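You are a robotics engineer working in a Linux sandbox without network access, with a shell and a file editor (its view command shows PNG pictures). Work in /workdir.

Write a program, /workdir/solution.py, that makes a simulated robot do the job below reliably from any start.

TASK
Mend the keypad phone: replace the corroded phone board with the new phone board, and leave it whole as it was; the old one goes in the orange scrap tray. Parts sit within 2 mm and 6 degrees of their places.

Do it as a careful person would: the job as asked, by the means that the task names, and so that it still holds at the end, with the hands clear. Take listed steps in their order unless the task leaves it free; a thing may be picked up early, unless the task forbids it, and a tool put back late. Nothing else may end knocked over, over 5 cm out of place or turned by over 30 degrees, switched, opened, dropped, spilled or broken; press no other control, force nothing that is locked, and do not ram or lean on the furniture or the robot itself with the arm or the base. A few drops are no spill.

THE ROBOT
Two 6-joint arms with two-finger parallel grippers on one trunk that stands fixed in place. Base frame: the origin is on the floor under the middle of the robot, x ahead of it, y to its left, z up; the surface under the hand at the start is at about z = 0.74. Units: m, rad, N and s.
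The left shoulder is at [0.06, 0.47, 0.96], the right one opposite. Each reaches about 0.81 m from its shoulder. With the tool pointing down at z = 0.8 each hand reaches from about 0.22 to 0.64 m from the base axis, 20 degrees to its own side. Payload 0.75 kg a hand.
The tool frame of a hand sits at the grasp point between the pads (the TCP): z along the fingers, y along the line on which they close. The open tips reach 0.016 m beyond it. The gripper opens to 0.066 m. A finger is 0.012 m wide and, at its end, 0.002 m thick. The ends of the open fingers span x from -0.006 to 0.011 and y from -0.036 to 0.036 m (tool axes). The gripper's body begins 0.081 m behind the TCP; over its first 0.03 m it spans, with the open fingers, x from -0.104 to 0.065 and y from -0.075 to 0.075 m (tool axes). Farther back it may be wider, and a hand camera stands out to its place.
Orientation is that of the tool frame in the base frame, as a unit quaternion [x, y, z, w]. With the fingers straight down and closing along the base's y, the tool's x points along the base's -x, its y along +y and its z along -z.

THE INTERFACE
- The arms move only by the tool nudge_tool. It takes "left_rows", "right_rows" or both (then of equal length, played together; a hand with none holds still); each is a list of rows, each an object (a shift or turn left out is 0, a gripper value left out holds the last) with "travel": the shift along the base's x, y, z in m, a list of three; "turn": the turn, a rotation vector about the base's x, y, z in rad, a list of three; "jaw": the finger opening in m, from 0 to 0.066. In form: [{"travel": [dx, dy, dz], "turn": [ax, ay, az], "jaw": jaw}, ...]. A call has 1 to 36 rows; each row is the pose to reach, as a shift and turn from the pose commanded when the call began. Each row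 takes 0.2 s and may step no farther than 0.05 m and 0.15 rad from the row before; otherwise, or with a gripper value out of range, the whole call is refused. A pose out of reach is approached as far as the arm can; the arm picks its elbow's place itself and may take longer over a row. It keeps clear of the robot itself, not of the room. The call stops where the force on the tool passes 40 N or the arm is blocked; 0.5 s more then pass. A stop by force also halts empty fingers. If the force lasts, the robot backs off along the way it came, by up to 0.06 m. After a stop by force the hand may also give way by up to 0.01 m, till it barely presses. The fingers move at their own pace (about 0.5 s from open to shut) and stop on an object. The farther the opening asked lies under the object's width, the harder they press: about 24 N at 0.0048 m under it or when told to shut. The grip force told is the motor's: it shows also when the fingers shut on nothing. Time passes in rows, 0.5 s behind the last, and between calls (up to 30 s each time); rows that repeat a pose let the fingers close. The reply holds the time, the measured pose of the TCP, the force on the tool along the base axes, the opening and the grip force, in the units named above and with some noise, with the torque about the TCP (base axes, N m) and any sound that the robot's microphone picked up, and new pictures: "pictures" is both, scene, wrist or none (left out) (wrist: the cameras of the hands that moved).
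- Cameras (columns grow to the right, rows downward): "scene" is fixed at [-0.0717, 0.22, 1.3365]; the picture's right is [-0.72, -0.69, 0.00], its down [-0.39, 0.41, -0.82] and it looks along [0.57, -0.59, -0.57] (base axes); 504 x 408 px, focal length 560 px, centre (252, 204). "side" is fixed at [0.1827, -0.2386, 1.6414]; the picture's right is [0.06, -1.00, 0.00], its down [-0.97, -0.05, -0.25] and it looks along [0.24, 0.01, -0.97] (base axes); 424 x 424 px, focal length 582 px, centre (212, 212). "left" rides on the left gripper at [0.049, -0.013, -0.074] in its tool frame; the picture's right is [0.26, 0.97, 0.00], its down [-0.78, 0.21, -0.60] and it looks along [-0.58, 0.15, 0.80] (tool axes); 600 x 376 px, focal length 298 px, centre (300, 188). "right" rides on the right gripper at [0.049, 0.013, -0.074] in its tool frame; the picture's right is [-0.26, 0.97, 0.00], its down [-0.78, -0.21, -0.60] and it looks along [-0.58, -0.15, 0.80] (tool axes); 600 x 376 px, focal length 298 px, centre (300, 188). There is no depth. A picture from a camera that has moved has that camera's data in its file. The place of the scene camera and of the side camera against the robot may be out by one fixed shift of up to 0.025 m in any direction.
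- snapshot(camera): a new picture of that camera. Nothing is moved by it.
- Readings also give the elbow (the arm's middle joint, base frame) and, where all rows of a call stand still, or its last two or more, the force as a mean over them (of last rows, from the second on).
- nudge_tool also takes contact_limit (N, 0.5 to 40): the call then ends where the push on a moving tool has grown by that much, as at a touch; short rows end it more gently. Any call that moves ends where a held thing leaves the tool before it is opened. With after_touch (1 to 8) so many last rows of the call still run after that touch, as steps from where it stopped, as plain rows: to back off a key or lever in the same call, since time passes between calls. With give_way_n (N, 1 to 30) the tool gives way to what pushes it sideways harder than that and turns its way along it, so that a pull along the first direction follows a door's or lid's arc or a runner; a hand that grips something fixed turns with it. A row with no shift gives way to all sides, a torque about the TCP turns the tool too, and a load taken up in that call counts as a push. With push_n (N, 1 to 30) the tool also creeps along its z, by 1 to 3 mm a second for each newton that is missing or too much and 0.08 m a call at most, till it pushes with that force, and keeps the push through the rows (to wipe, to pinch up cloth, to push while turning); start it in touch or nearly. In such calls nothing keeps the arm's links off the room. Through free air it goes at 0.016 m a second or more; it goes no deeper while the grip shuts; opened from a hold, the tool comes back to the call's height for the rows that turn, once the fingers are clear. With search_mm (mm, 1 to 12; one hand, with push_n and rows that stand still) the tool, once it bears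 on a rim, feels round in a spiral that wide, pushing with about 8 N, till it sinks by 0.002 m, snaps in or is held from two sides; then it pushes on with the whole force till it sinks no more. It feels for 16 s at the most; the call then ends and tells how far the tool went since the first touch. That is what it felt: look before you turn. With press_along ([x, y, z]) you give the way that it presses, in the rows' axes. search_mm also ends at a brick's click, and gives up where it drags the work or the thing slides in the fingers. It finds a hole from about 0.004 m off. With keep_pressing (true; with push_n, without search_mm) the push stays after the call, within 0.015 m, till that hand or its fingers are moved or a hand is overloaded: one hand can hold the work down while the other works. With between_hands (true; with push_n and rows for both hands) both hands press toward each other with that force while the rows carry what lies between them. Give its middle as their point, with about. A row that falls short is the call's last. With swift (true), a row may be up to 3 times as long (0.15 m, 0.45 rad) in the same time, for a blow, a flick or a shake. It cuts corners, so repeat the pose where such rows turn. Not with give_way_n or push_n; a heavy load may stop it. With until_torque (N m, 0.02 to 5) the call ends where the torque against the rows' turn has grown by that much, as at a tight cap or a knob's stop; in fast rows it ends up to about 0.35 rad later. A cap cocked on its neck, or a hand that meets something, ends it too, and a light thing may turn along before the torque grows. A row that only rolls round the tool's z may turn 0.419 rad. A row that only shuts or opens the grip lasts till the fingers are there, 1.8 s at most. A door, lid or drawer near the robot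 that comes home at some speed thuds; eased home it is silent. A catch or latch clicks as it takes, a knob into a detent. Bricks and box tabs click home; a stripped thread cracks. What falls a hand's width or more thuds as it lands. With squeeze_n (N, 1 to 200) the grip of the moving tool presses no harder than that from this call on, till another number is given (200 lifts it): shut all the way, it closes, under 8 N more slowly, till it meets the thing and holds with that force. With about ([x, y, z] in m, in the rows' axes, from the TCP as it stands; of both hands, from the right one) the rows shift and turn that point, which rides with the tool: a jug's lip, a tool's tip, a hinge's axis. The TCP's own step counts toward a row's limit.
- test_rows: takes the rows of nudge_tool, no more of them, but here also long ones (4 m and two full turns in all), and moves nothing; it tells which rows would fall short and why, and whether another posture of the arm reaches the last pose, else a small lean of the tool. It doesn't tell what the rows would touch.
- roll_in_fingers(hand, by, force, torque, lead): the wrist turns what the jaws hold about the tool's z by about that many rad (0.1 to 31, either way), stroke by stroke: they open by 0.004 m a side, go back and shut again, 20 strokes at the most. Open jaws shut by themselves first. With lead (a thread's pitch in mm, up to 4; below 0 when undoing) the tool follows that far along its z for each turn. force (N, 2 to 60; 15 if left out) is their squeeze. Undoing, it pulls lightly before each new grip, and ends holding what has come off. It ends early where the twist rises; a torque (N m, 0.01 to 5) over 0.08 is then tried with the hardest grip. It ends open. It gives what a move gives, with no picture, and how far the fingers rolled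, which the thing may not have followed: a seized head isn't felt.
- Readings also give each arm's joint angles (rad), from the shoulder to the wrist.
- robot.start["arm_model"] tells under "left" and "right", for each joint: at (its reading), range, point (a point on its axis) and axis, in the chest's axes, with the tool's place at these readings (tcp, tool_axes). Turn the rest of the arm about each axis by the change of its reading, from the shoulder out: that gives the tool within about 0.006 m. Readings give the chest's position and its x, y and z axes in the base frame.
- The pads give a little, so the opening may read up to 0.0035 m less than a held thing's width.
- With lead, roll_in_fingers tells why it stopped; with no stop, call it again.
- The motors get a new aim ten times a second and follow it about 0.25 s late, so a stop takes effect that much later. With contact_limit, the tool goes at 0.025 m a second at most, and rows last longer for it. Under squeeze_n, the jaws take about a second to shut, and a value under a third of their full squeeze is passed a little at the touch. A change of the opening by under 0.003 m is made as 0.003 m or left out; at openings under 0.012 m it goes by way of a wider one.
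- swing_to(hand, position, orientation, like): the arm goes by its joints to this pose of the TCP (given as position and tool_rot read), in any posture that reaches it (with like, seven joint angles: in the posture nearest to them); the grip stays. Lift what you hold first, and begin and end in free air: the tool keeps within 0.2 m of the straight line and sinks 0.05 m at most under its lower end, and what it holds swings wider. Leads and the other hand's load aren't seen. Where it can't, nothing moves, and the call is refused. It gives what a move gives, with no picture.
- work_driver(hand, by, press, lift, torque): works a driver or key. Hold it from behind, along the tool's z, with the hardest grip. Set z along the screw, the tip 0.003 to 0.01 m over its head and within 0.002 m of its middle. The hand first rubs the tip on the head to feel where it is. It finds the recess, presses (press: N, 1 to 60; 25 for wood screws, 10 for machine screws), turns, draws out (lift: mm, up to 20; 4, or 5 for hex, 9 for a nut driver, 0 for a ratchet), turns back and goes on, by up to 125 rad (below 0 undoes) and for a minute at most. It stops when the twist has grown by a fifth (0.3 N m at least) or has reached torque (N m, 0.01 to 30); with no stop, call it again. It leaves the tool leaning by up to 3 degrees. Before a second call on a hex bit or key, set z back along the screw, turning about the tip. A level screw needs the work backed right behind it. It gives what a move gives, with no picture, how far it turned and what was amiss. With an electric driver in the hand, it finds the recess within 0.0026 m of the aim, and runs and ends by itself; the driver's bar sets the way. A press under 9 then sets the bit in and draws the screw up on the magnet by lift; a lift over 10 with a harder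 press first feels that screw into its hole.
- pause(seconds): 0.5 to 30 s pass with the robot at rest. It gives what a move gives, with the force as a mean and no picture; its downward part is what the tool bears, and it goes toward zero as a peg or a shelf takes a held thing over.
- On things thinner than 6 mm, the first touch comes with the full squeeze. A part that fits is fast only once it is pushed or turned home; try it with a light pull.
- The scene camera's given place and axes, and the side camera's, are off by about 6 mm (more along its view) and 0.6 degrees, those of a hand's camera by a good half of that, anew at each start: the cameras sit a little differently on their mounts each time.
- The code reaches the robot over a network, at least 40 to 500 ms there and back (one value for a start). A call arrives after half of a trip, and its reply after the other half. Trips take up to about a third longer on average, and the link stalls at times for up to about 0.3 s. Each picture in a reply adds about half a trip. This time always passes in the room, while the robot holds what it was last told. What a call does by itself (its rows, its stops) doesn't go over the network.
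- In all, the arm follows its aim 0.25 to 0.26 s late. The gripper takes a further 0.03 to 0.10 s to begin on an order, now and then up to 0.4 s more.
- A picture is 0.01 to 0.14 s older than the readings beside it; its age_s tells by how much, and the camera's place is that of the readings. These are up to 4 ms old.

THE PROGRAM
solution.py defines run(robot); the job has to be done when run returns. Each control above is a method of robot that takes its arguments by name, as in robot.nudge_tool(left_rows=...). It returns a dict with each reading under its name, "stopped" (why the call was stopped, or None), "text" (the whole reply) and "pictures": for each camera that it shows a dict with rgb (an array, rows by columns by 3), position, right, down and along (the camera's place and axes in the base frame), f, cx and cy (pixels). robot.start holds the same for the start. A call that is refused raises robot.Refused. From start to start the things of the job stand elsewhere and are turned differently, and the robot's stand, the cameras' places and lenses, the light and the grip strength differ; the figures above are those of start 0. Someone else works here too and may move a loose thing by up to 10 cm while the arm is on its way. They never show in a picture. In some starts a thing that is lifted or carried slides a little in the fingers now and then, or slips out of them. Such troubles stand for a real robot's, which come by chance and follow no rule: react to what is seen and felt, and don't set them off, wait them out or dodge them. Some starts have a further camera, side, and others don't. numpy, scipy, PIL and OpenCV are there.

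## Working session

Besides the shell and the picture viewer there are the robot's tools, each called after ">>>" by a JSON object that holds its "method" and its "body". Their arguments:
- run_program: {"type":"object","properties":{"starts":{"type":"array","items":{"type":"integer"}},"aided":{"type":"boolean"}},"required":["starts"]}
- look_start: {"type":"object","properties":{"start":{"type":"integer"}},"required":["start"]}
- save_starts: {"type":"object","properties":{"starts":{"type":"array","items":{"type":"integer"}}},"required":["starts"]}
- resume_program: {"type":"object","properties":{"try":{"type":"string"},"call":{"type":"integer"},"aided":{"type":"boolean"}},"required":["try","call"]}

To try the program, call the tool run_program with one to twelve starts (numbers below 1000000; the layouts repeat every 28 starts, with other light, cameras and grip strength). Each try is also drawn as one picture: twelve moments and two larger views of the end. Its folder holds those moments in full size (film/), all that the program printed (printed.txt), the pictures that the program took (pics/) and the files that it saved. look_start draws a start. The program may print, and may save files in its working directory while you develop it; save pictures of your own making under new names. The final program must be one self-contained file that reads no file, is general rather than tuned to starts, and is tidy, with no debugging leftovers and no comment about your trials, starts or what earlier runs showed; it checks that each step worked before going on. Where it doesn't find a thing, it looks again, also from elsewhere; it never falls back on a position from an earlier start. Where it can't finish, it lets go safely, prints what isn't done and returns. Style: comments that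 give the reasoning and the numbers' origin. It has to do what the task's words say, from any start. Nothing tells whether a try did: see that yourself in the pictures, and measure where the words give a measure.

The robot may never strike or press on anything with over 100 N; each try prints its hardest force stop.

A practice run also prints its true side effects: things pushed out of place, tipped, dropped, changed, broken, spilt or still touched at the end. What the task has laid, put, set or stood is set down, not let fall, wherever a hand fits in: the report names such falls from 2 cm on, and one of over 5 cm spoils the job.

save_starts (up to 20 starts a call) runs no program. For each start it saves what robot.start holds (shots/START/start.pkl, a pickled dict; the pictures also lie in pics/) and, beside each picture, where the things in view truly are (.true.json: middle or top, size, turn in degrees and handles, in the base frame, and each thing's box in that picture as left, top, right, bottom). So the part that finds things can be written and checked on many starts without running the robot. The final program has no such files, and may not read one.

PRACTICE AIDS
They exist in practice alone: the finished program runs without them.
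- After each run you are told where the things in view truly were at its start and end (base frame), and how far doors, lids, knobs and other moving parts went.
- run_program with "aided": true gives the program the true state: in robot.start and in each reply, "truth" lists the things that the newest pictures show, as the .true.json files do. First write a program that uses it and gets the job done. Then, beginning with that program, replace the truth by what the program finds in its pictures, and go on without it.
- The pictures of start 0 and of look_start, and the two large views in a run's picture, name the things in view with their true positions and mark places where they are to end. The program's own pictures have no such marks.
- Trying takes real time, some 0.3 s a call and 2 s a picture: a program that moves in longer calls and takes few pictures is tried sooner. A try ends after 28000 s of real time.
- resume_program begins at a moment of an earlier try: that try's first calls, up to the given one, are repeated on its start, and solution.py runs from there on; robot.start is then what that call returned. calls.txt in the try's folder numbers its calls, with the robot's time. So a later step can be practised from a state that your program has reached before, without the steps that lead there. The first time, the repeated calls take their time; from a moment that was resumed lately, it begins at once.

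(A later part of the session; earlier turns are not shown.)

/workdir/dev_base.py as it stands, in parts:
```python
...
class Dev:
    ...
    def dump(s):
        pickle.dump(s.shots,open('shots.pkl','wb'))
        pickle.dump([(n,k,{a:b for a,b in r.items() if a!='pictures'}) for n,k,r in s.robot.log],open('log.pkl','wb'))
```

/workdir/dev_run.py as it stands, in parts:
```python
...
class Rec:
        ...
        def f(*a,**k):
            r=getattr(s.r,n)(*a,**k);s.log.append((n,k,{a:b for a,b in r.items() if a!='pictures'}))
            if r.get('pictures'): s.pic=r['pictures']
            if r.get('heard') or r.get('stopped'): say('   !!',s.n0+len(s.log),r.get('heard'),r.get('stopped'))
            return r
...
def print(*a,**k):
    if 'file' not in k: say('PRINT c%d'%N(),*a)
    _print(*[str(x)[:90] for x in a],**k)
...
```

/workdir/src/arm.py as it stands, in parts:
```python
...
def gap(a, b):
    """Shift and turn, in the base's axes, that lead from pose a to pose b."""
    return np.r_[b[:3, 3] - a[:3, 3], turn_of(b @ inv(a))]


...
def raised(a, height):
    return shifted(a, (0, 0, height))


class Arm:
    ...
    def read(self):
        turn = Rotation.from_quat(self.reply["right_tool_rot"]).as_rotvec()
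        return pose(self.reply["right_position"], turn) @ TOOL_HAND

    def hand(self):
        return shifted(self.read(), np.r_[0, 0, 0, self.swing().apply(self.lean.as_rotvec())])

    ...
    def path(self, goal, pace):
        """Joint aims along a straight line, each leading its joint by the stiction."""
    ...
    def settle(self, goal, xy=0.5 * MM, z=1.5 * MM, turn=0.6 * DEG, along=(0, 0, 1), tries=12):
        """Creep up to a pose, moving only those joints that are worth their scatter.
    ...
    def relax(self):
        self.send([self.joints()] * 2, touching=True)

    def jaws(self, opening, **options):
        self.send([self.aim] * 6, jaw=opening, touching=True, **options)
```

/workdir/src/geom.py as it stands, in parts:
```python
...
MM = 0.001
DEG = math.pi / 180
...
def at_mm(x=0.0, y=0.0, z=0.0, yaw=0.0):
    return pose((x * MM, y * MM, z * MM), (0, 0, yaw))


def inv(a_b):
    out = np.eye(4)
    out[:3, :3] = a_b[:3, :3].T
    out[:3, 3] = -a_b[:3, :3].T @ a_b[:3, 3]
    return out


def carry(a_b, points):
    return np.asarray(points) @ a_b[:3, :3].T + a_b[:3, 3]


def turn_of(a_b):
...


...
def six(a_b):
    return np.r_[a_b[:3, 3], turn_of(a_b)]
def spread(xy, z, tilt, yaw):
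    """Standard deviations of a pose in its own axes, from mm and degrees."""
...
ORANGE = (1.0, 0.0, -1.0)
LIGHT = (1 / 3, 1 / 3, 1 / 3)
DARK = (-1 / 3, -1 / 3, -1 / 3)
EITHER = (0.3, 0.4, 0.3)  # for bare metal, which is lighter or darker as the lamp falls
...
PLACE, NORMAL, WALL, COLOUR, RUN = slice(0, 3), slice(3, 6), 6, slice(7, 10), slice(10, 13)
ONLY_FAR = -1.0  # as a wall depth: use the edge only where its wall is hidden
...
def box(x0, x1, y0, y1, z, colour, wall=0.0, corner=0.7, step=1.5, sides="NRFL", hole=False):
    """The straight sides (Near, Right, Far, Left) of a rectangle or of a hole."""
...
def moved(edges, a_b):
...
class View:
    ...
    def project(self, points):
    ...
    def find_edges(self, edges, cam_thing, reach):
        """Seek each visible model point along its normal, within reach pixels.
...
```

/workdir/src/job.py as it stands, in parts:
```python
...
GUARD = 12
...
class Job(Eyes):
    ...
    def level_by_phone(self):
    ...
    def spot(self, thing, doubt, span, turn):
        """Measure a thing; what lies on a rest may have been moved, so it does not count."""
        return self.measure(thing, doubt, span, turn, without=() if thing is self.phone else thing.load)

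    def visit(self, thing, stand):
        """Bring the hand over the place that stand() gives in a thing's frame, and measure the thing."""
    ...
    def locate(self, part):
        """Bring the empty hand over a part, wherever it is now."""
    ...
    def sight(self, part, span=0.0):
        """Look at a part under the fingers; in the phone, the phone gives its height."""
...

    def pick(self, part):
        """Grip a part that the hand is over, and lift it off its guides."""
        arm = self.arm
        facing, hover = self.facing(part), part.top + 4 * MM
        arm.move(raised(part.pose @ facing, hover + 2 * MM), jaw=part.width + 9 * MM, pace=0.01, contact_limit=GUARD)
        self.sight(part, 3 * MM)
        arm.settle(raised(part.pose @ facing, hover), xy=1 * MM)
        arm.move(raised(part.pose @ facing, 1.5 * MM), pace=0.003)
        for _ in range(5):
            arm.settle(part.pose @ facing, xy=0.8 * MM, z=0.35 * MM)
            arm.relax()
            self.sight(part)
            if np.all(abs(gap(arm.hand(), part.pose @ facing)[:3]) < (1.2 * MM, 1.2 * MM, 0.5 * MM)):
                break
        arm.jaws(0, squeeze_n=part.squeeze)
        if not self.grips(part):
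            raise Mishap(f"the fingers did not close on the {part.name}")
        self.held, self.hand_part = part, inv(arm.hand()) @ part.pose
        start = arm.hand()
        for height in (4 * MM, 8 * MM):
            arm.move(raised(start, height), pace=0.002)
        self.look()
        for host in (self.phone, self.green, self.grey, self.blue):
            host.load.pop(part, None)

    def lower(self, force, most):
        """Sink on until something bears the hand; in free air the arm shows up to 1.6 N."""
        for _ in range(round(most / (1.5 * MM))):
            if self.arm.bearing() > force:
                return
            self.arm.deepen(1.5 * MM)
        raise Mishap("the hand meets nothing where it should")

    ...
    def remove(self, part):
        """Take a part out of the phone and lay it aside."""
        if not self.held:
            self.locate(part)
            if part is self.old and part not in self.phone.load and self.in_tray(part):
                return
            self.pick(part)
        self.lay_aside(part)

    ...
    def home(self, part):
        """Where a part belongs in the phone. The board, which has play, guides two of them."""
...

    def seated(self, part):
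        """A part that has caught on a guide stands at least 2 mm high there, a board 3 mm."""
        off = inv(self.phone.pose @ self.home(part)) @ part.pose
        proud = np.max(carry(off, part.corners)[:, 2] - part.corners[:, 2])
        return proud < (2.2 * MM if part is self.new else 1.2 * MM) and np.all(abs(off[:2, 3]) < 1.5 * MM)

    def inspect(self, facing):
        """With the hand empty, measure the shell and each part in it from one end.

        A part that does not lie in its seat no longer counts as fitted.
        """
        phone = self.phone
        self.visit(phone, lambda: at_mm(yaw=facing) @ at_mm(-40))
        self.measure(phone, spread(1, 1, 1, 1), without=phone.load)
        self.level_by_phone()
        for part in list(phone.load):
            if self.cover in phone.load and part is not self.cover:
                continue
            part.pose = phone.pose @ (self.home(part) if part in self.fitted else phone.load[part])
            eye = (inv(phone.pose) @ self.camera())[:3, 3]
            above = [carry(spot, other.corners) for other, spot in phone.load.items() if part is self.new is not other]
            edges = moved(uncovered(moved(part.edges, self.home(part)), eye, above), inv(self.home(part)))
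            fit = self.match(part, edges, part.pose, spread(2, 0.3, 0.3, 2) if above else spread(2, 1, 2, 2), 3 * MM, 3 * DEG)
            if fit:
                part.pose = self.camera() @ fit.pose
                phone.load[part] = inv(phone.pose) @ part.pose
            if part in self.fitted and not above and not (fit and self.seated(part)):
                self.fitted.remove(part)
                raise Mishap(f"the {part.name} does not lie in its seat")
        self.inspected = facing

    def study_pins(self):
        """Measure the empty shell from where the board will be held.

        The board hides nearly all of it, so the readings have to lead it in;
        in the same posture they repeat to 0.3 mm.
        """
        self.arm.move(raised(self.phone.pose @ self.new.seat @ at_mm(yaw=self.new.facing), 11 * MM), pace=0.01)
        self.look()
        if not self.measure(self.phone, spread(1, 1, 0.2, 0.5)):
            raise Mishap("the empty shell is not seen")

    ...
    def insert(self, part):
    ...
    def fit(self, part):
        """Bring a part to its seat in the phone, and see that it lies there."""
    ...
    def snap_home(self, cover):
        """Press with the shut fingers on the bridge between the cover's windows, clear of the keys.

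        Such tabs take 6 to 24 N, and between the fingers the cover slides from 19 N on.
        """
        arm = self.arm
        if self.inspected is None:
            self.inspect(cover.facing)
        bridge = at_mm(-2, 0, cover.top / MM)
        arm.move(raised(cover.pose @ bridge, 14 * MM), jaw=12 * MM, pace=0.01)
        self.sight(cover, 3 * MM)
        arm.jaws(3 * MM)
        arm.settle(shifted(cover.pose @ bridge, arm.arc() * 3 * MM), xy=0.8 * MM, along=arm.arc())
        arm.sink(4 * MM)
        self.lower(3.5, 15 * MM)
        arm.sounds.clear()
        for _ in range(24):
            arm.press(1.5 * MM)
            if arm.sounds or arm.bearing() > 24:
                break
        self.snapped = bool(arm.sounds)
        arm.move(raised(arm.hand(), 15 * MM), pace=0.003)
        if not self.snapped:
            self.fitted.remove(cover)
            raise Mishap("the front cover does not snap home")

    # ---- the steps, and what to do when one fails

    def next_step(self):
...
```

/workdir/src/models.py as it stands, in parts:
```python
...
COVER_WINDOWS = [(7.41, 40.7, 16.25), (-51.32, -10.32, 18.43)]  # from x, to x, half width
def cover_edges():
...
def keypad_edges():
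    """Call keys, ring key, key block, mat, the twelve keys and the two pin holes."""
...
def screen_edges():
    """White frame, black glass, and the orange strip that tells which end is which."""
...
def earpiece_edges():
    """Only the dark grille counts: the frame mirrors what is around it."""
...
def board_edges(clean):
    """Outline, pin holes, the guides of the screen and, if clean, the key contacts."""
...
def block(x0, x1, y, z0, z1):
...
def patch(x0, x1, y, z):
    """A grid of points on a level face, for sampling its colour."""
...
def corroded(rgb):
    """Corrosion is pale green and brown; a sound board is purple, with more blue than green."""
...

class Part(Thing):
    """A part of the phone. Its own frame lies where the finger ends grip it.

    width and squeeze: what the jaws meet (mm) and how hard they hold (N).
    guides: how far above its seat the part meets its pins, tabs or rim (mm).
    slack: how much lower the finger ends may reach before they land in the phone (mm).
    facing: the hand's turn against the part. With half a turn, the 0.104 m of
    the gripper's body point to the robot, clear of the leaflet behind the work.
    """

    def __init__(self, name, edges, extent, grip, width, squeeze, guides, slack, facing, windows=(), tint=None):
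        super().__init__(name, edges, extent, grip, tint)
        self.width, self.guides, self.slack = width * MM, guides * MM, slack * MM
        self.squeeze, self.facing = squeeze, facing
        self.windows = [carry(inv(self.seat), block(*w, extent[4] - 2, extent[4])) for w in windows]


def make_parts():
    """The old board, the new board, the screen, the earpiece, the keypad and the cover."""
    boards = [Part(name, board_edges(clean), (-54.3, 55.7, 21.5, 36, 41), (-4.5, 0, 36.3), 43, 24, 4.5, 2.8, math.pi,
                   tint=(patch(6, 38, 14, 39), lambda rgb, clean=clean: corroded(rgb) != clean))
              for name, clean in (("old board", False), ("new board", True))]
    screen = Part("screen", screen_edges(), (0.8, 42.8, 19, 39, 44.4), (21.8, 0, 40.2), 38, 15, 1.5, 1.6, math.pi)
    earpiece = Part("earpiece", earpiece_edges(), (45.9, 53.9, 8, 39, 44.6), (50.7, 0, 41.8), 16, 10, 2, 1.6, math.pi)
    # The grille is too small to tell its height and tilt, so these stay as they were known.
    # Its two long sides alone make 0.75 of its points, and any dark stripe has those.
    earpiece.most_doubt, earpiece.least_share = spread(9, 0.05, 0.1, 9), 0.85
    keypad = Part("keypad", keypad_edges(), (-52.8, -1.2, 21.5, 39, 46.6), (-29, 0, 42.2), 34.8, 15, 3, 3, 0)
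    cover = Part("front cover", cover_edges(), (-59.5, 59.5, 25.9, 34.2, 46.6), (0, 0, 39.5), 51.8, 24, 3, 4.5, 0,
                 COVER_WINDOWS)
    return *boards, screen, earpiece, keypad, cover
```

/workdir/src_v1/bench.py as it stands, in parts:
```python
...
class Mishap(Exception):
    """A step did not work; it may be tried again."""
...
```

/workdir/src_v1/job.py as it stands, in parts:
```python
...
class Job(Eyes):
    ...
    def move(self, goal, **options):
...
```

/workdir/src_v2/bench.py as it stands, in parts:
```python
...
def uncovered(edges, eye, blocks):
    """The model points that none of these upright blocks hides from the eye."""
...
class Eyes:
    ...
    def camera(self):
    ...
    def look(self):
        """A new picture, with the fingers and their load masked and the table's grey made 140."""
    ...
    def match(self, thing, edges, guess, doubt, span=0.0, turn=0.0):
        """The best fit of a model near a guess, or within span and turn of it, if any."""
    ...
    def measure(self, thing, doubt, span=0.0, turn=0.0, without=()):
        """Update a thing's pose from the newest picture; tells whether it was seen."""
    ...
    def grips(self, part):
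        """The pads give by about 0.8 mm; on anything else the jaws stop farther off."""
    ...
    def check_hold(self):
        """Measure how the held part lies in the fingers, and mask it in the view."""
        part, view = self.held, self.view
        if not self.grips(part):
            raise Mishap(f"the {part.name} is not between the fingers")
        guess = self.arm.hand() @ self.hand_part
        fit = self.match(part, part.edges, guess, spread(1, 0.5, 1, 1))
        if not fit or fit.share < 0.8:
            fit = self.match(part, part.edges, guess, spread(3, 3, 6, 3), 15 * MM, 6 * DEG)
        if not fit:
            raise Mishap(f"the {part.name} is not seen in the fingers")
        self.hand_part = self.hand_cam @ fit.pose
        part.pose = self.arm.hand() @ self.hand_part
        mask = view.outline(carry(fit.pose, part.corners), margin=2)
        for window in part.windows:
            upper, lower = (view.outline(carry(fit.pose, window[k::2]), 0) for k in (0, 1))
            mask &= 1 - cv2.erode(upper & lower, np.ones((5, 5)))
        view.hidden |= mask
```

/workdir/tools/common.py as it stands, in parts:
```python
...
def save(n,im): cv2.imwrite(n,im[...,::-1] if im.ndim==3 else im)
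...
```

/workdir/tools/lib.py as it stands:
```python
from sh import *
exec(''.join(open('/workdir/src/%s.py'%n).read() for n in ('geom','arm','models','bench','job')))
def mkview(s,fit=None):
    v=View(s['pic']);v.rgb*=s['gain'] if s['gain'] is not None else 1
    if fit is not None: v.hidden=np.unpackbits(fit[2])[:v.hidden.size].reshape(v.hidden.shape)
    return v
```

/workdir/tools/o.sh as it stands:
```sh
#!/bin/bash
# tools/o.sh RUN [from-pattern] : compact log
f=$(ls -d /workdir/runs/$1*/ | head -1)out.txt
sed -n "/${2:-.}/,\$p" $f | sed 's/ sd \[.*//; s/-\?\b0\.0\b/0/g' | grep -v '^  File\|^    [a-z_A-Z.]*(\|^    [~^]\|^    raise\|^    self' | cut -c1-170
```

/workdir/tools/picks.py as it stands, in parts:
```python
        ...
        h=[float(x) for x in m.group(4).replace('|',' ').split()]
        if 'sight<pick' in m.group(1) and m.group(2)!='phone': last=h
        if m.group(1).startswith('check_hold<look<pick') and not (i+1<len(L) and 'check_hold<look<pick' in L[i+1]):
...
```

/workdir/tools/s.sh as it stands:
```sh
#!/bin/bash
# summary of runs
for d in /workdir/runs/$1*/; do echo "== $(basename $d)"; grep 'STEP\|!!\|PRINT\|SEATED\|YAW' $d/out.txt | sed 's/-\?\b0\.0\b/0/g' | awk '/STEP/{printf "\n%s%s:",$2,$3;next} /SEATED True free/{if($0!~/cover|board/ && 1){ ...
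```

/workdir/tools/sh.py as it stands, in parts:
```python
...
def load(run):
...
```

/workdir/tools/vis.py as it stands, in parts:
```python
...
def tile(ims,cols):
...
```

View /workdir/view/a.png

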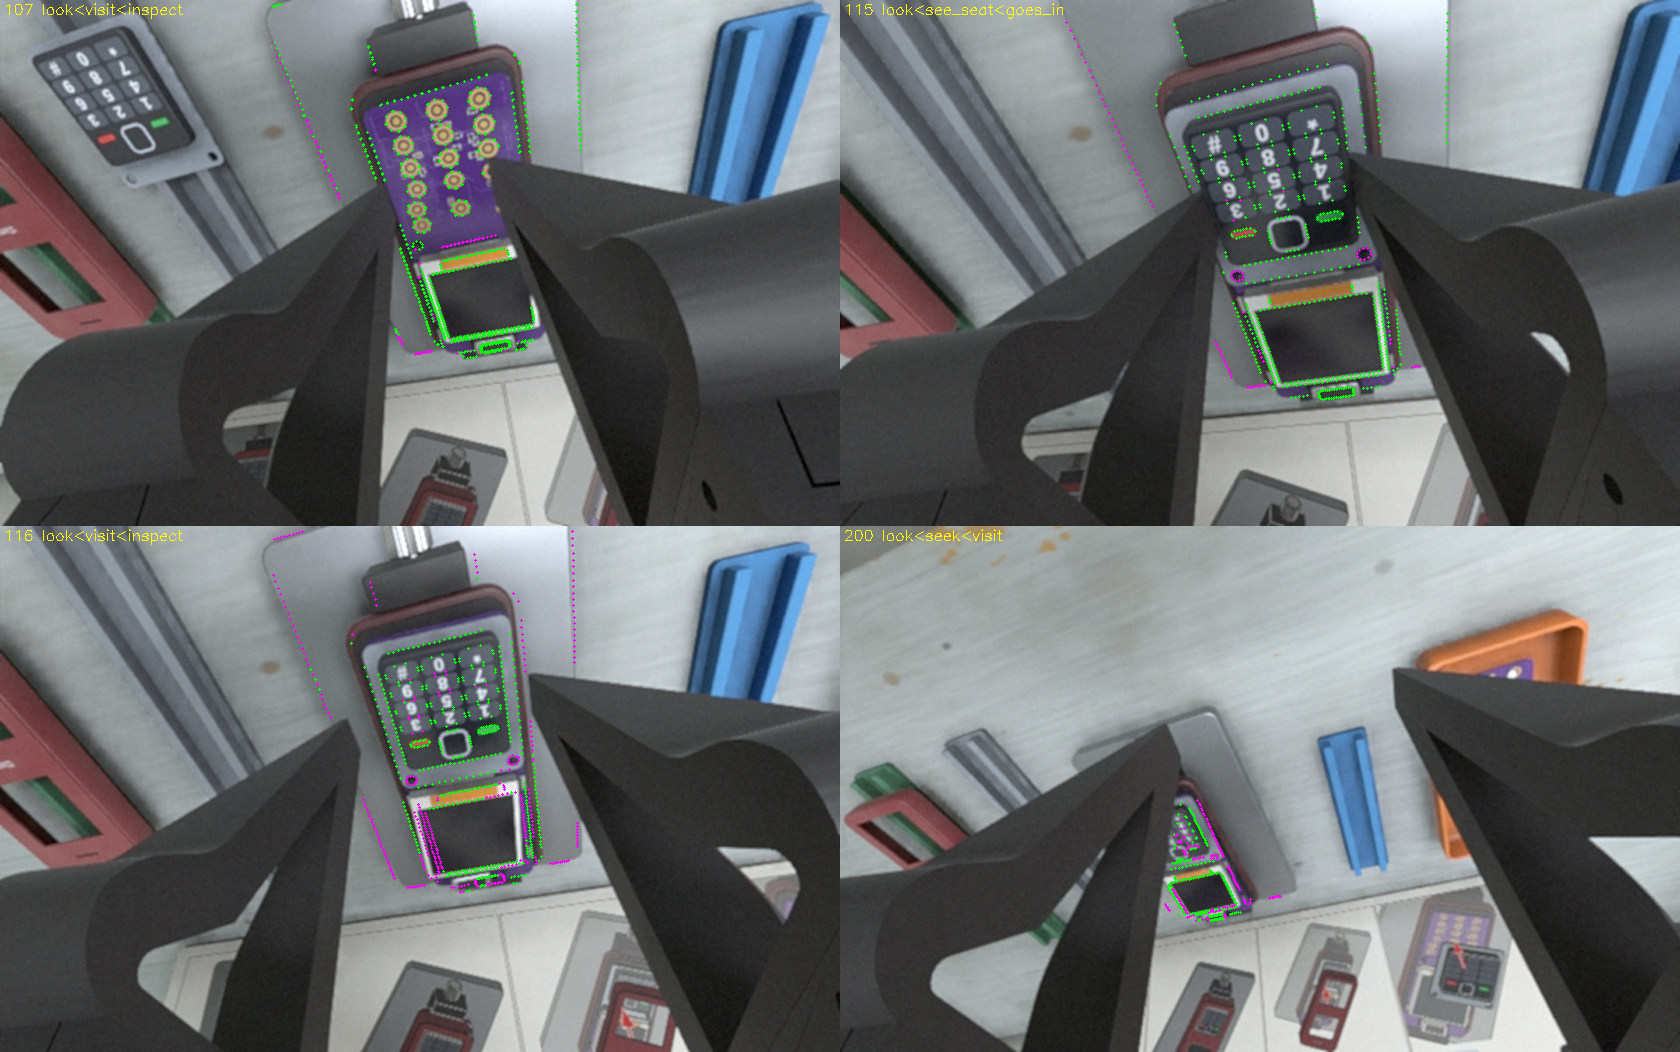

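```bash
cd /workdir && tools/o.sh 023_start7 'STEP 7' | sed -n '1,24p' | cut -c1-160;  tools/o.sh 023_start5 'STEP 6' | grep -v 'move\|settle' | sed -n '1,26p' | cut -c1-160
```

```text
STEP 7 earpiece
    move c315 travel<visit<locate [-150.9 -38.4 -1.1|-0.3 0.2 0.8] err [1.1 2.4 0.1|0.1 -0.2 -0.1] b -0.7 w 47.2
  #56 c316 measure<spot<visit earpiece 48 1.00  d [-0.4 0.6 0|0 0 0.2] hand [0.7 1.2 68.5|0.5 -0.8 -0.3]
    move c317 pick<fit [-1.4 -1.7 -59.7|-0.5 0.8 0.3] err [0.4 -0.3 1.7|0 -0.3 -0.1] b 0.9 w 24.5
  #57 c318 measure<sight<pick earpiece 6 0.12 BAD d [3.8 4.8 0|0 0 5.1] hand [-3.9 -4.9 10.5|0 -0.2 -5.1]
PRINT c318 the earpiece is not seen under the fingers
    move c320 travel<recover [0 0 57.9|0 0 0] err [-0.8 -1.9 -1.0|-0.4 0.2 0.1] b -1.8 w 24.5
    move c321 travel<recover [0.8 1.9 1.0|0.4 -0.2 -0.1] err [-0.3 -0.4 -0.6|0.2 0 0] b -0.9 w 24.5
    move c322 travel<visit<inspect [149.2 38.9 0.6|0.1 -0.4 -0.5] err [0.5 -2.2 -0.4|0 0.1 -0.1] b -0.3 w 24.5
  #58 c323 measure<spot<visit phone 457 0.92  d [-0.1 0.1 -0.2|0 0 0] hand [40.6 -2.3 69.8|0 0.1 -0.1]
  #58 c323 measure<inspect<fit phone 154 0.96  d [0 0.1 -0.2|-0.1 0.1 0] hand [40.5 -2.5 70.1|0.1 0 -0.1]
  #58 c323 inspect<fit new board 218 0.93  d [0.4 0.2 -0.2|0.1 -0.1 0] hand [44.7 -2.6 33.9|0 0.1 0]
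  #58 c323 inspect<fit screen 100 0.84  d [0.6 0.1 0|0 0 0.2] hand [17.8 -2.8 30.0|0 0.1 -0.2]
  SEATED True free 0.01 screen [0.6 0.1 0|0 0 0.2]
    move c324 travel<visit<locate [-149.5 -36.3 -0.1|-0.1 0 0.5] err [-1.1 2.6 -0.7|0.3 -0.1 0.2] b -0.1 w 24.5
  #59 c325 measure<spot<visit earpiece 16 0.33 BAD d [1.2 -2.6 0|0 0 0] hand [-3.0 4.7 67.2|0.7 -0.7 0.1]
    move c326 travel<seek<visit [0 0 60.7|0 0 0] err [0.8 -0.2 1.5|0 0 0] b -1.7 w 24.5
    move c327 travel<seek<visit [-0.8 0.2 -1.5|0 0 0] err [0.8 1.0 0.4|0 -0.5 -0.1] b 0.4 w 24.5
  #60 c328 measure<spot<seek earpiece 48 1.00  d [-47.9 74.9 0|0 0 -0.1] hand [47.7 -71.3 127.6|0.4 -0.5 0.1]
    move c329 travel<visit<locate [-48.5 70.8 -40.4|-0.4 0.5 -0.1] err [-0.4 1.0 0.4|0.6 -0.2 0] b -0.2 w 24.5
    move c330 travel<visit<locate [0.4 -1.0 -20.4|-0.6 0.2 0] err [-0.9 0.8 -0.1|0.1 0 0.2] b 1.3 w 24.5
  #61 c331 measure<spot<visit earpiece 48 1.00  d [-0.5 -0.8 0|0 0 0.3] hand [-0.4 1.7 67.1|0.1 0 -0.1]
    move c332 pick<fit [0.4 -1.7 -58.3|-0.1 0 0.1] err [0.7 0.5 0.4|0 0 -0.1] b 1.0 w 24.5
  #62 c333 measure<sight<pick earpiece 48 1.00  d [0.5 -0.9 0|0 0 -0.2] hand [0.2 1.4 9.2|0 0 0]
STEP 6 screen
  #42 c228 measure<spot<visit screen 191 1.00  d [0.3 0.4 1.0|0.6 -0.1 -0.1] hand [0 -1.1 57.7|0.1 -1.3 0.1]
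  #43 c230 measure<sight<pick screen 174 0.91  d [-0.2 -0.2 -0.7|0 0 0.3] hand [-0.3 -0.1 10.7|0 0 -0.5]
  #44 c236 measure<sight<pick screen 172 0.90  d [-0.1 -0.2 0|0 0 0.1] hand [-0.2 0.2 0.1|0.1 0 -0.3]
    jaws c237 [0.3 0 0.2|0 0 0] w 37.2 g 12.7 b -0.2
  #45 c240 check_hold<look<pick screen 139 0.92  d [0.2 0.1 0.5|0.9 0.1 0.1] hand [-0.1 0.1 -0.2|-0.8 0 -0.4]
  #46 c243 check_hold<look<visit screen 114 0.75  d [0.2 0 0.4|0.8 -0.3 -0.2] hand [-0.3 0 -0.6|-1.6 0.2 -0.2]
  #46 c243 check_hold<look<visit screen 113 0.78  d [2.7 0.1 5.0|1.1 -5.4 -0.1] hand [-3.3 -0.1 -5.0|-2.0 5.3 -0.3]
  #46 c243 measure<spot<visit phone 309 0.91  d [0.4 -0.4 -0.1|-0.2 0 0.2] hand [20.9 2.4 56.7|0 0.3 -0.3]
PRINT c243 the screen has shifted in the fingers
  #47 c246 check_hold<look<visit screen 105 0.73  d [0 -0.1 -0.1|0 0 -0.2] hand [-3.3 -0.1 -4.9|-1.9 5.3 -0.1]
  #47 c246 check_hold<look<visit screen 130 0.87  d [-2.7 -0.2 -4.1|-0.1 4.6 -0.4] hand [-0.5 0.1 -0.9|-1.9 0.7 0]
  #47 c246 measure<spot<visit grey rest 62 0.89  d [16.4 0.3 -0.1|-0.5 -0.2 0.3] hand [10.6 -1.9 53.7|0.5 0.7 -0.2]
  #48 c248 check_hold<look<visit screen 128 0.85  d [0 0 0|0 0.1 0] hand [-0.5 0.1 -0.9|-1.9 0.6 0]
  #48 c248 measure<spot<visit grey rest 64 0.91  d [-2.1 0.6 0.4|0 -0.1 -0.9] hand [28.6 -0.3 56.6|0.9 1.1 1.0]
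    sink c252 3.0 [-2.1 -1.0 -4.0|-0.2 0.7 0] b 0
    deepen c253 [0 -0.1 -0.3|0 0 0] b 0.9
    deepen c254 [0.2 0.1 -0.2|0 0 0] b 3.3
    jaws c256 [0 -0.1 0.1|0 0 0] w 47.3 g 0.1 b 0.3
  #49 c258 measure<lay_aside<recover screen 174 0.91  d [-0.1 0.4 -0.8|-0.3 -0.3 0.2] hand [-1.7 -0.2 10.8|-1.6 1.2 0.1]
  #50 c261 measure<spot<visit phone 548 0.96  d [-0.3 0.4 0.1|0.1 0.1 -0.2] hand [40.0 1.0 71.0|0.2 0.6 0]
  #50 c261 measure<inspect<fit phone 236 0.98  d [0.4 0 0.1|-0.1 0.2 0.1] hand [39.3 0.9 71.0|0.3 0.4 -0.1]
  #50 c261 inspect<fit new board 314 0.95  d [0 0.4 -0.6|0.5 -0.1 -0.2] hand [43.9 1.0 35.2|-0.2 0.6 0.1]
  SEATED True free -0.23 new board [0 0.4 -0.6|0.5 -0.1 -0.2]
  #51 c263 measure<spot<visit screen 191 1.00  d [-0.2 0.4 0.4|0.4 -0.1 -0.2] hand [-0.2 -1.7 56.8|0 -0.6 0.4]
  #52 c265 measure<sight<pick screen 174 0.91  d [0 -0.4 -0.6|0 0 0.1] hand [-0.8 0.3 11.1|-0.2 -0.1 -0.4]
```

```bash
cd /workdir && cat > tools/cr.py <<'E'
"python3 tools/cr.py cols scale RUN:idx:fit ... : crops around one fitted model"
from lib import *
sc=float(sys.argv[2]);ims=[];C={}
for a in sys.argv[3:]:
    run,i,k=a.split(':');S=C.setdefault(run,None) or load(run);C[run]=S;s=S[int(i)];f=s['fits'][int(k)];v=mkview(s,f)
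    im=cv2.resize((255*(v.rgb.clip(0,255)/255)**.7).astype(np.uint8),None,fx=sc,fy=sc,interpolation=cv2.INTER_CUBIC)
    idx,pl,n,fo,c=v.find_edges(f[0].astype(float),f[1],2)
    px=v.project(carry(f[1],pl));m=fo-np.sum(n*px,1)
    for p,mm,cc in zip(px,m,c): cv2.circle(im,(int(p[0]*sc),int(p[1]*sc)),1,(0,255,0) if abs(mm)<1 and cc>2.7 else (255,0,255),-1)
    c=(px.min(0)+px.max(0))/2*sc;h=260
    im=cv2.getRectSubPix(im,(2*h,2*h),tuple(map(float,c)));cv2.putText(im,a,(3,14),0,.5,(255,255,0));ims.append(im)
save('/workdir/view/a.png',tile(ims,int(sys.argv[1])))
E
python3 tools/cr.py 3 3 023_start5:44:0 023_start5:46:0 023_start5:46:1; grep -h 'check_hold.* screen' runs/02[23]*/out.txt | awk '{print $6}' | sort -n | uniq -c | awk '{printf "%s:%s ",$2,$1}'
```

```text
0.68:2 0.69:3 0.70:2 0.71:1 0.72:2 0.73:5 0.75:8 0.76:6 0.77:4 0.78:5 0.79:6 0.80:5 0.81:3 0.82:1 0.83:4 0.84:2 0.85:6 0.86:4 0.87:6 0.88:5 0.89:5 0.90:10 0.91:4 0.92:8 0.93:3 0.94:1 0.95:1 0.96:1 0.97:2 0.99:1 1.00:1 
```

View /workdir/view/a.png

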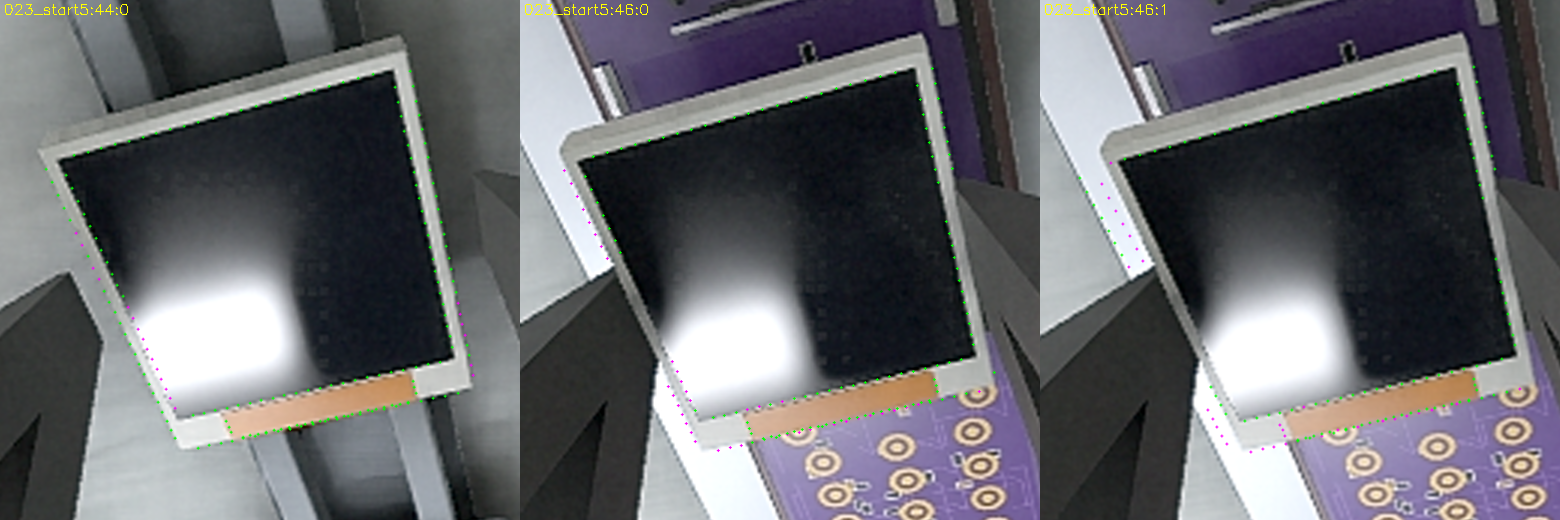

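```bash
cd /workdir/tools && cat > t4.py <<'E'
from lib import *
import glob,os,pickle
n=len(screen_edges())
if not os.path.exists('/tmp/scr.pkl'):
    G=[]
    for r in sorted(glob.glob('/workdir/runs/02[23]_start*')):
        S=load(os.path.basename(r));g=None
        for s in S:
            f=s['fits'][0] if s['fits'] else None
            if f and len(f[0])==n and abs(s['w']-.0373)<.001:
                if g is None: g=[];G.append(g)
                g.append(dict(s,fits=[f]))
            else: g=None
    pickle.dump(G,open('/tmp/scr.pkl','wb'))
G=pickle.load(open('/tmp/scr.pkl','rb'))
def model(hw,hl,col,ztop=44.4):
    e=[box(-hl,hl,-hw,hw,ztop,col,ONLY_FAR,corner=1.5),box(-15.8,19.33,-17.3,17.3,44.4,DARK,corner=1),box(-20.76,-16.6,-11.85,11.85,44.4,ORANGE,step=1,sides="NRL")]
    return moved(np.vstack(e),at_mm(0,0,-40.2))
np.set_printoptions(precision=2,suppress=True)
for name,e in dict(base=model(19,21,LIGHT),either=model(19,21,EITHER),e188=model(18.8,20.9,EITHER),e186=model(18.6,20.9,EITHER),e184=model(18.4,20.8,EITHER)).items():
    sh=[];dev=[];mean=[]
    for g in G:
        P=[]
        for s in g:
            v=mkview(s,s['fits'][0]);r=v.fit(e,inv(s['hand_cam'])@at_mm(yaw=math.pi),spread(2,1,2,2))
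            sh.append(r.share);P.append(six(at_mm(yaw=math.pi)@s['hand_cam']@r.pose)/[MM,MM,MM,DEG,DEG,DEG])
        P=np.array(P);dev+=list(P-P.mean(0));mean.append(P.mean(0))
    print(name,len(sh),np.percentile(sh,[0,10,50]),np.std(dev,0),np.mean(mean,0))
E
python3 t4.py
```

```text
base 92 [0.69 0.75 0.87] [0.09 0.03 0.17 0.21 0.23 0.07] [ 0.16 -0.02  0.25 -0.    0.23  0.04]
either 92 [0.79 0.85 0.89] [0.18 0.04 0.35 0.31 0.44 0.09] [ 0.18 -0.01  0.29  0.05  0.17  0.03]
e188 92 [0.76 0.84 0.9 ] [0.25 0.04 0.48 0.21 0.63 0.08] [ 0.28 -0.02  0.51  0.22 -0.01 -0.05]
e186 92 [0.76 0.82 0.9 ] [0.24 0.04 0.47 0.23 0.6  0.09] [ 0.38 -0.03  0.71  0.44 -0.23 -0.12]
e184 92 [0.68 0.75 0.84] [0.3  0.08 0.6  0.26 0.79 0.1 ] [ 0.36 -0.02  0.69  0.46 -0.1  -0.12]
```

```bash
cd /workdir
python3 - <<'E'
p='/workdir/src/bench.py';s=open(p).read()
s=s.replace('''        if not fit or fit.share < 0.8:
            fit = self.match(part, part.edges, guess, spread(3, 3, 6, 3), 15 * MM, 6 * DEG)
''','''        if not fit or fit.share < 0.8:
            # It may have slid. Glare costs points too, so another pose has to be clearly better.
            other = self.match(part, part.edges, guess, spread(3, 3, 6, 3), 15 * MM, 6 * DEG)
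            if other and (not fit or other.hits > 1.12 * fit.hits):
                fit = other
''')
open(p,'w').write(s)

p='/workdir/src/models.py';s=open(p).read()
a=s.index('class Part(Thing)')
s=s[:a]+'''class Part(Thing):
    """A part of the phone. Its own frame lies at grip, where the finger ends take it.

    width and squeeze: what the jaws meet (mm) and how hard they hold (N).
    guides: how far above its seat the part meets its pins, tabs or rim (mm).
    proud: how high its highest corner may read over its seat (mm). Seated parts
    read up to 1 mm, the cover 1.9; caught on a guide they read 0.6 more at least.
    slack: how much lower the finger ends may reach before they land on something (mm).
    facing: the hand's turn against the part. With half a turn, the 0.104 m of
    the gripper's body point to the robot, clear of the leaflet behind the work.
    """

    def __init__(self, name, edges, extent, grip, width, squeeze, guides, proud, slack, facing, tint=None):
        super().__init__(name, edges, extent, grip, tint)
        self.width, self.guides, self.proud, self.slack = np.array([width, guides, proud, slack]) * MM
        self.squeeze, self.facing = squeeze, facing
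        self.windows = []


def make_parts():
    """The old board, the new board, the screen, the earpiece, the keypad and the cover."""
    boards = [Part(name, board_edges(clean), (-54.3, 55.7, 21.5, 36, 41), grip=(-4.5, 0, 36.5),
                   width=43, squeeze=24, guides=4.5, proud=1.7, slack=2, facing=math.pi,
                   tint=(patch(6, 38, 14, 39), lambda rgb, clean=clean: corroded(rgb) != clean))
              for name, clean in (("old board", False), ("new board", True))]
    screen = Part("screen", screen_edges(), (0.8, 42.8, 19, 39, 44.4), grip=(21.8, 0, 40.6),
                  width=38, squeeze=15, guides=1.5, proud=1.2, slack=2.1, facing=math.pi)
    screen.least_share = 0.6  # the lamp's glare on the glass hides up to a quarter of the points
    earpiece = Part("earpiece", earpiece_edges(), (45.9, 53.9, 8, 39, 44.6), grip=(50.7, 0, 41.8),
                    width=16, squeeze=10, guides=2, proud=1.2, slack=1.6, facing=math.pi)
    # The grille is too small to tell its height and tilt, so these stay as they were known.
    # Its two long sides alone make 0.75 of its points, and any dark stripe has those.
    earpiece.most_doubt, earpiece.least_share = spread(9, 0.05, 0.1, 9), 0.85
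    keypad = Part("keypad", keypad_edges(), (-52.8, -1.2, 21.5, 39, 46.6), grip=(-29, 0, 42.9),
                  width=34.8, squeeze=15, guides=3, proud=1.4, slack=1.6, facing=0)
    cover = Part("front cover", cover_edges(), (-59.5, 59.5, 25.9, 34.2, 46.6), grip=(0, 0, 39.5),
                 width=51.8, squeeze=24, guides=3, proud=2.3, slack=4, facing=0)
    cover.windows = [carry(inv(cover.seat), block(*window, 44.6, 46.6)) for window in COVER_WINDOWS]
    return *boards, screen, earpiece, keypad, cover
'''
s=s.replace("board_edges(clean), (-54.3, 55.7, 21.5, 36, 41)","board_edges(clean), (-54.3, 55.7, 21.5, 36, 41)")
open(p,'w').write(s)

p='/workdir/src/job.py';s=open(p).read()
s=s.replace('''        """Measure a thing; what lies on a rest may have been moved, so it does not count."""
        return self.measure(thing, doubt, span, turn, without=() if thing is self.phone else thing.load)
''','''        """Measure a thing. What lies on it may have been moved; in the phone it mostly has not."""
        if thing is self.phone and thing.load and self.measure(thing, doubt, span, turn):
            return True
        return self.measure(thing, doubt, span, turn, without=thing.load)
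''')
a=s.index('    def pick(');b=s.index('    def lower(')
s=s[:a]+'''    def close_on(self, part, facing):
        arm = self.arm
        for _ in range(5):
            arm.settle(part.pose @ facing, xy=0.6 * MM, z=0.35 * MM)
            arm.relax()
            self.sight(part)
            if np.all(abs(gap(arm.hand(), part.pose @ facing)[:3]) < (1.2 * MM, 0.7 * MM, 0.5 * MM)):
                break
        arm.jaws(0, squeeze_n=part.squeeze)
        if not self.grips(part):
            raise Mishap(f"the fingers did not close on the {part.name}")
        self.held, self.hand_part = part, inv(arm.hand()) @ part.pose

    def pick(self, part, squarely=False):
        """Grip a part that the hand is over, and lift it off its guides."""
        arm = self.arm
        facing, hover = self.facing(part), part.top + 4 * MM
        arm.move(raised(part.pose @ facing, hover + 2 * MM), jaw=part.width + 9 * MM, pace=0.01, contact_limit=GUARD)
        self.sight(part, 3 * MM)
        arm.settle(raised(part.pose @ facing, hover), xy=1 * MM)
        arm.move(raised(part.pose @ facing, 1.5 * MM), pace=0.003)
        self.close_on(part, facing)
        for _ in range(3 * squarely):
            # Met by one finger first, a part rocks on its rails; let go, it lies flat again.
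            lying = part.pose
            self.look()
            if abs(turn_of(inv(lying) @ part.pose)[0]) < 1.3 * DEG:
                break
            part.pose, self.held = lying, None
            arm.jaws(part.width + 6 * MM)
            self.sight(part, 3 * MM)
            self.close_on(part, facing)
        start = arm.hand()
        for height in (4 * MM, 8 * MM):
            arm.move(raised(start, height), pace=0.002)
        for host in (self.phone, self.green, self.grey, self.blue):
            host.load.pop(part, None)
        self.look()

'''+s[b:]
a=s.index('    def seated(');b=s.index('    def study_pins(')
s=s[:a]+'''    def seated(self, part):
        """Whether a part is down in its guides; seen from one end of the phone, it reads up to 1.4 mm aside."""
        off = inv(self.phone.pose @ self.home(part)) @ part.pose
        proud = np.max(carry(off, part.corners)[:, 2] - part.corners[:, 2])
        if self.held is self.new:
            proud -= 1.5 * MM  # a finger may land on the shell's rim when the board is already on its pins
        return proud < part.proud and np.all(abs(off[:2, 3]) < (1.3 if self.held else 2) * MM)

    def inspect(self, facing):
        """With the hand empty, measure the shell and each part in it from one end.

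        A part that does not lie in its seat no longer counts as fitted.
        """
        phone = self.phone
        self.visit(phone, lambda: at_mm(yaw=facing) @ at_mm(-40))
        self.measure(phone, spread(1, 1, 1, 1), without=phone.load)
        self.level_by_phone()
        astray = []
        for part in [self.cover] if self.cover in phone.load else list(phone.load):
            part.pose = phone.pose @ (self.home(part) if part in self.fitted else phone.load[part])
            eye = (inv(phone.pose) @ self.camera())[:3, 3]
            above = [carry(spot, other.corners) for other, spot in phone.load.items() if part is self.new is not other]
            edges = moved(uncovered(moved(part.edges, self.home(part)), eye, above), inv(self.home(part)))
            fit = self.match(part, edges, part.pose, spread(2, 0.3, 0.3, 2) if above else spread(2, 1, 2, 2), 3 * MM, 3 * DEG)
            if fit:
                part.pose = self.camera() @ fit.pose
                phone.load[part] = inv(phone.pose) @ part.pose
            if part in self.fitted and not above and not (fit and self.seated(part)):
                self.fitted.remove(part)
                astray.append(part.name)
        if astray:
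            raise Mishap("not in its seat: " + ", ".join(astray))
        self.inspected = facing

'''+s[b:]
s=s.replace('''        self.locate(part)
        self.pick(part)
        self.insert(part)''','''        self.locate(part)
        self.pick(part, squarely=True)
        self.insert(part)''')
s=s.replace('''        if not self.snapped:
            self.fitted.remove(cover)
''','''        if not self.snapped:
            # It comes off again, so that what lies under it is seen. The earpiece's
            # height does not show in a picture, so that is put in anew.
            self.removed.remove(cover)
            self.fitted = [part for part in self.fitted if part not in (cover, self.earpiece)]
''')
open(p,'w').write(s)
p='/workdir/tools/picks.py';s=open(p).read()
s=s.replace("'sight<pick' in m.group(1)","m.group(1).startswith('measure<sight')");open(p,'w').write(s)
E
./build.sh
```

```text
(no output)
```

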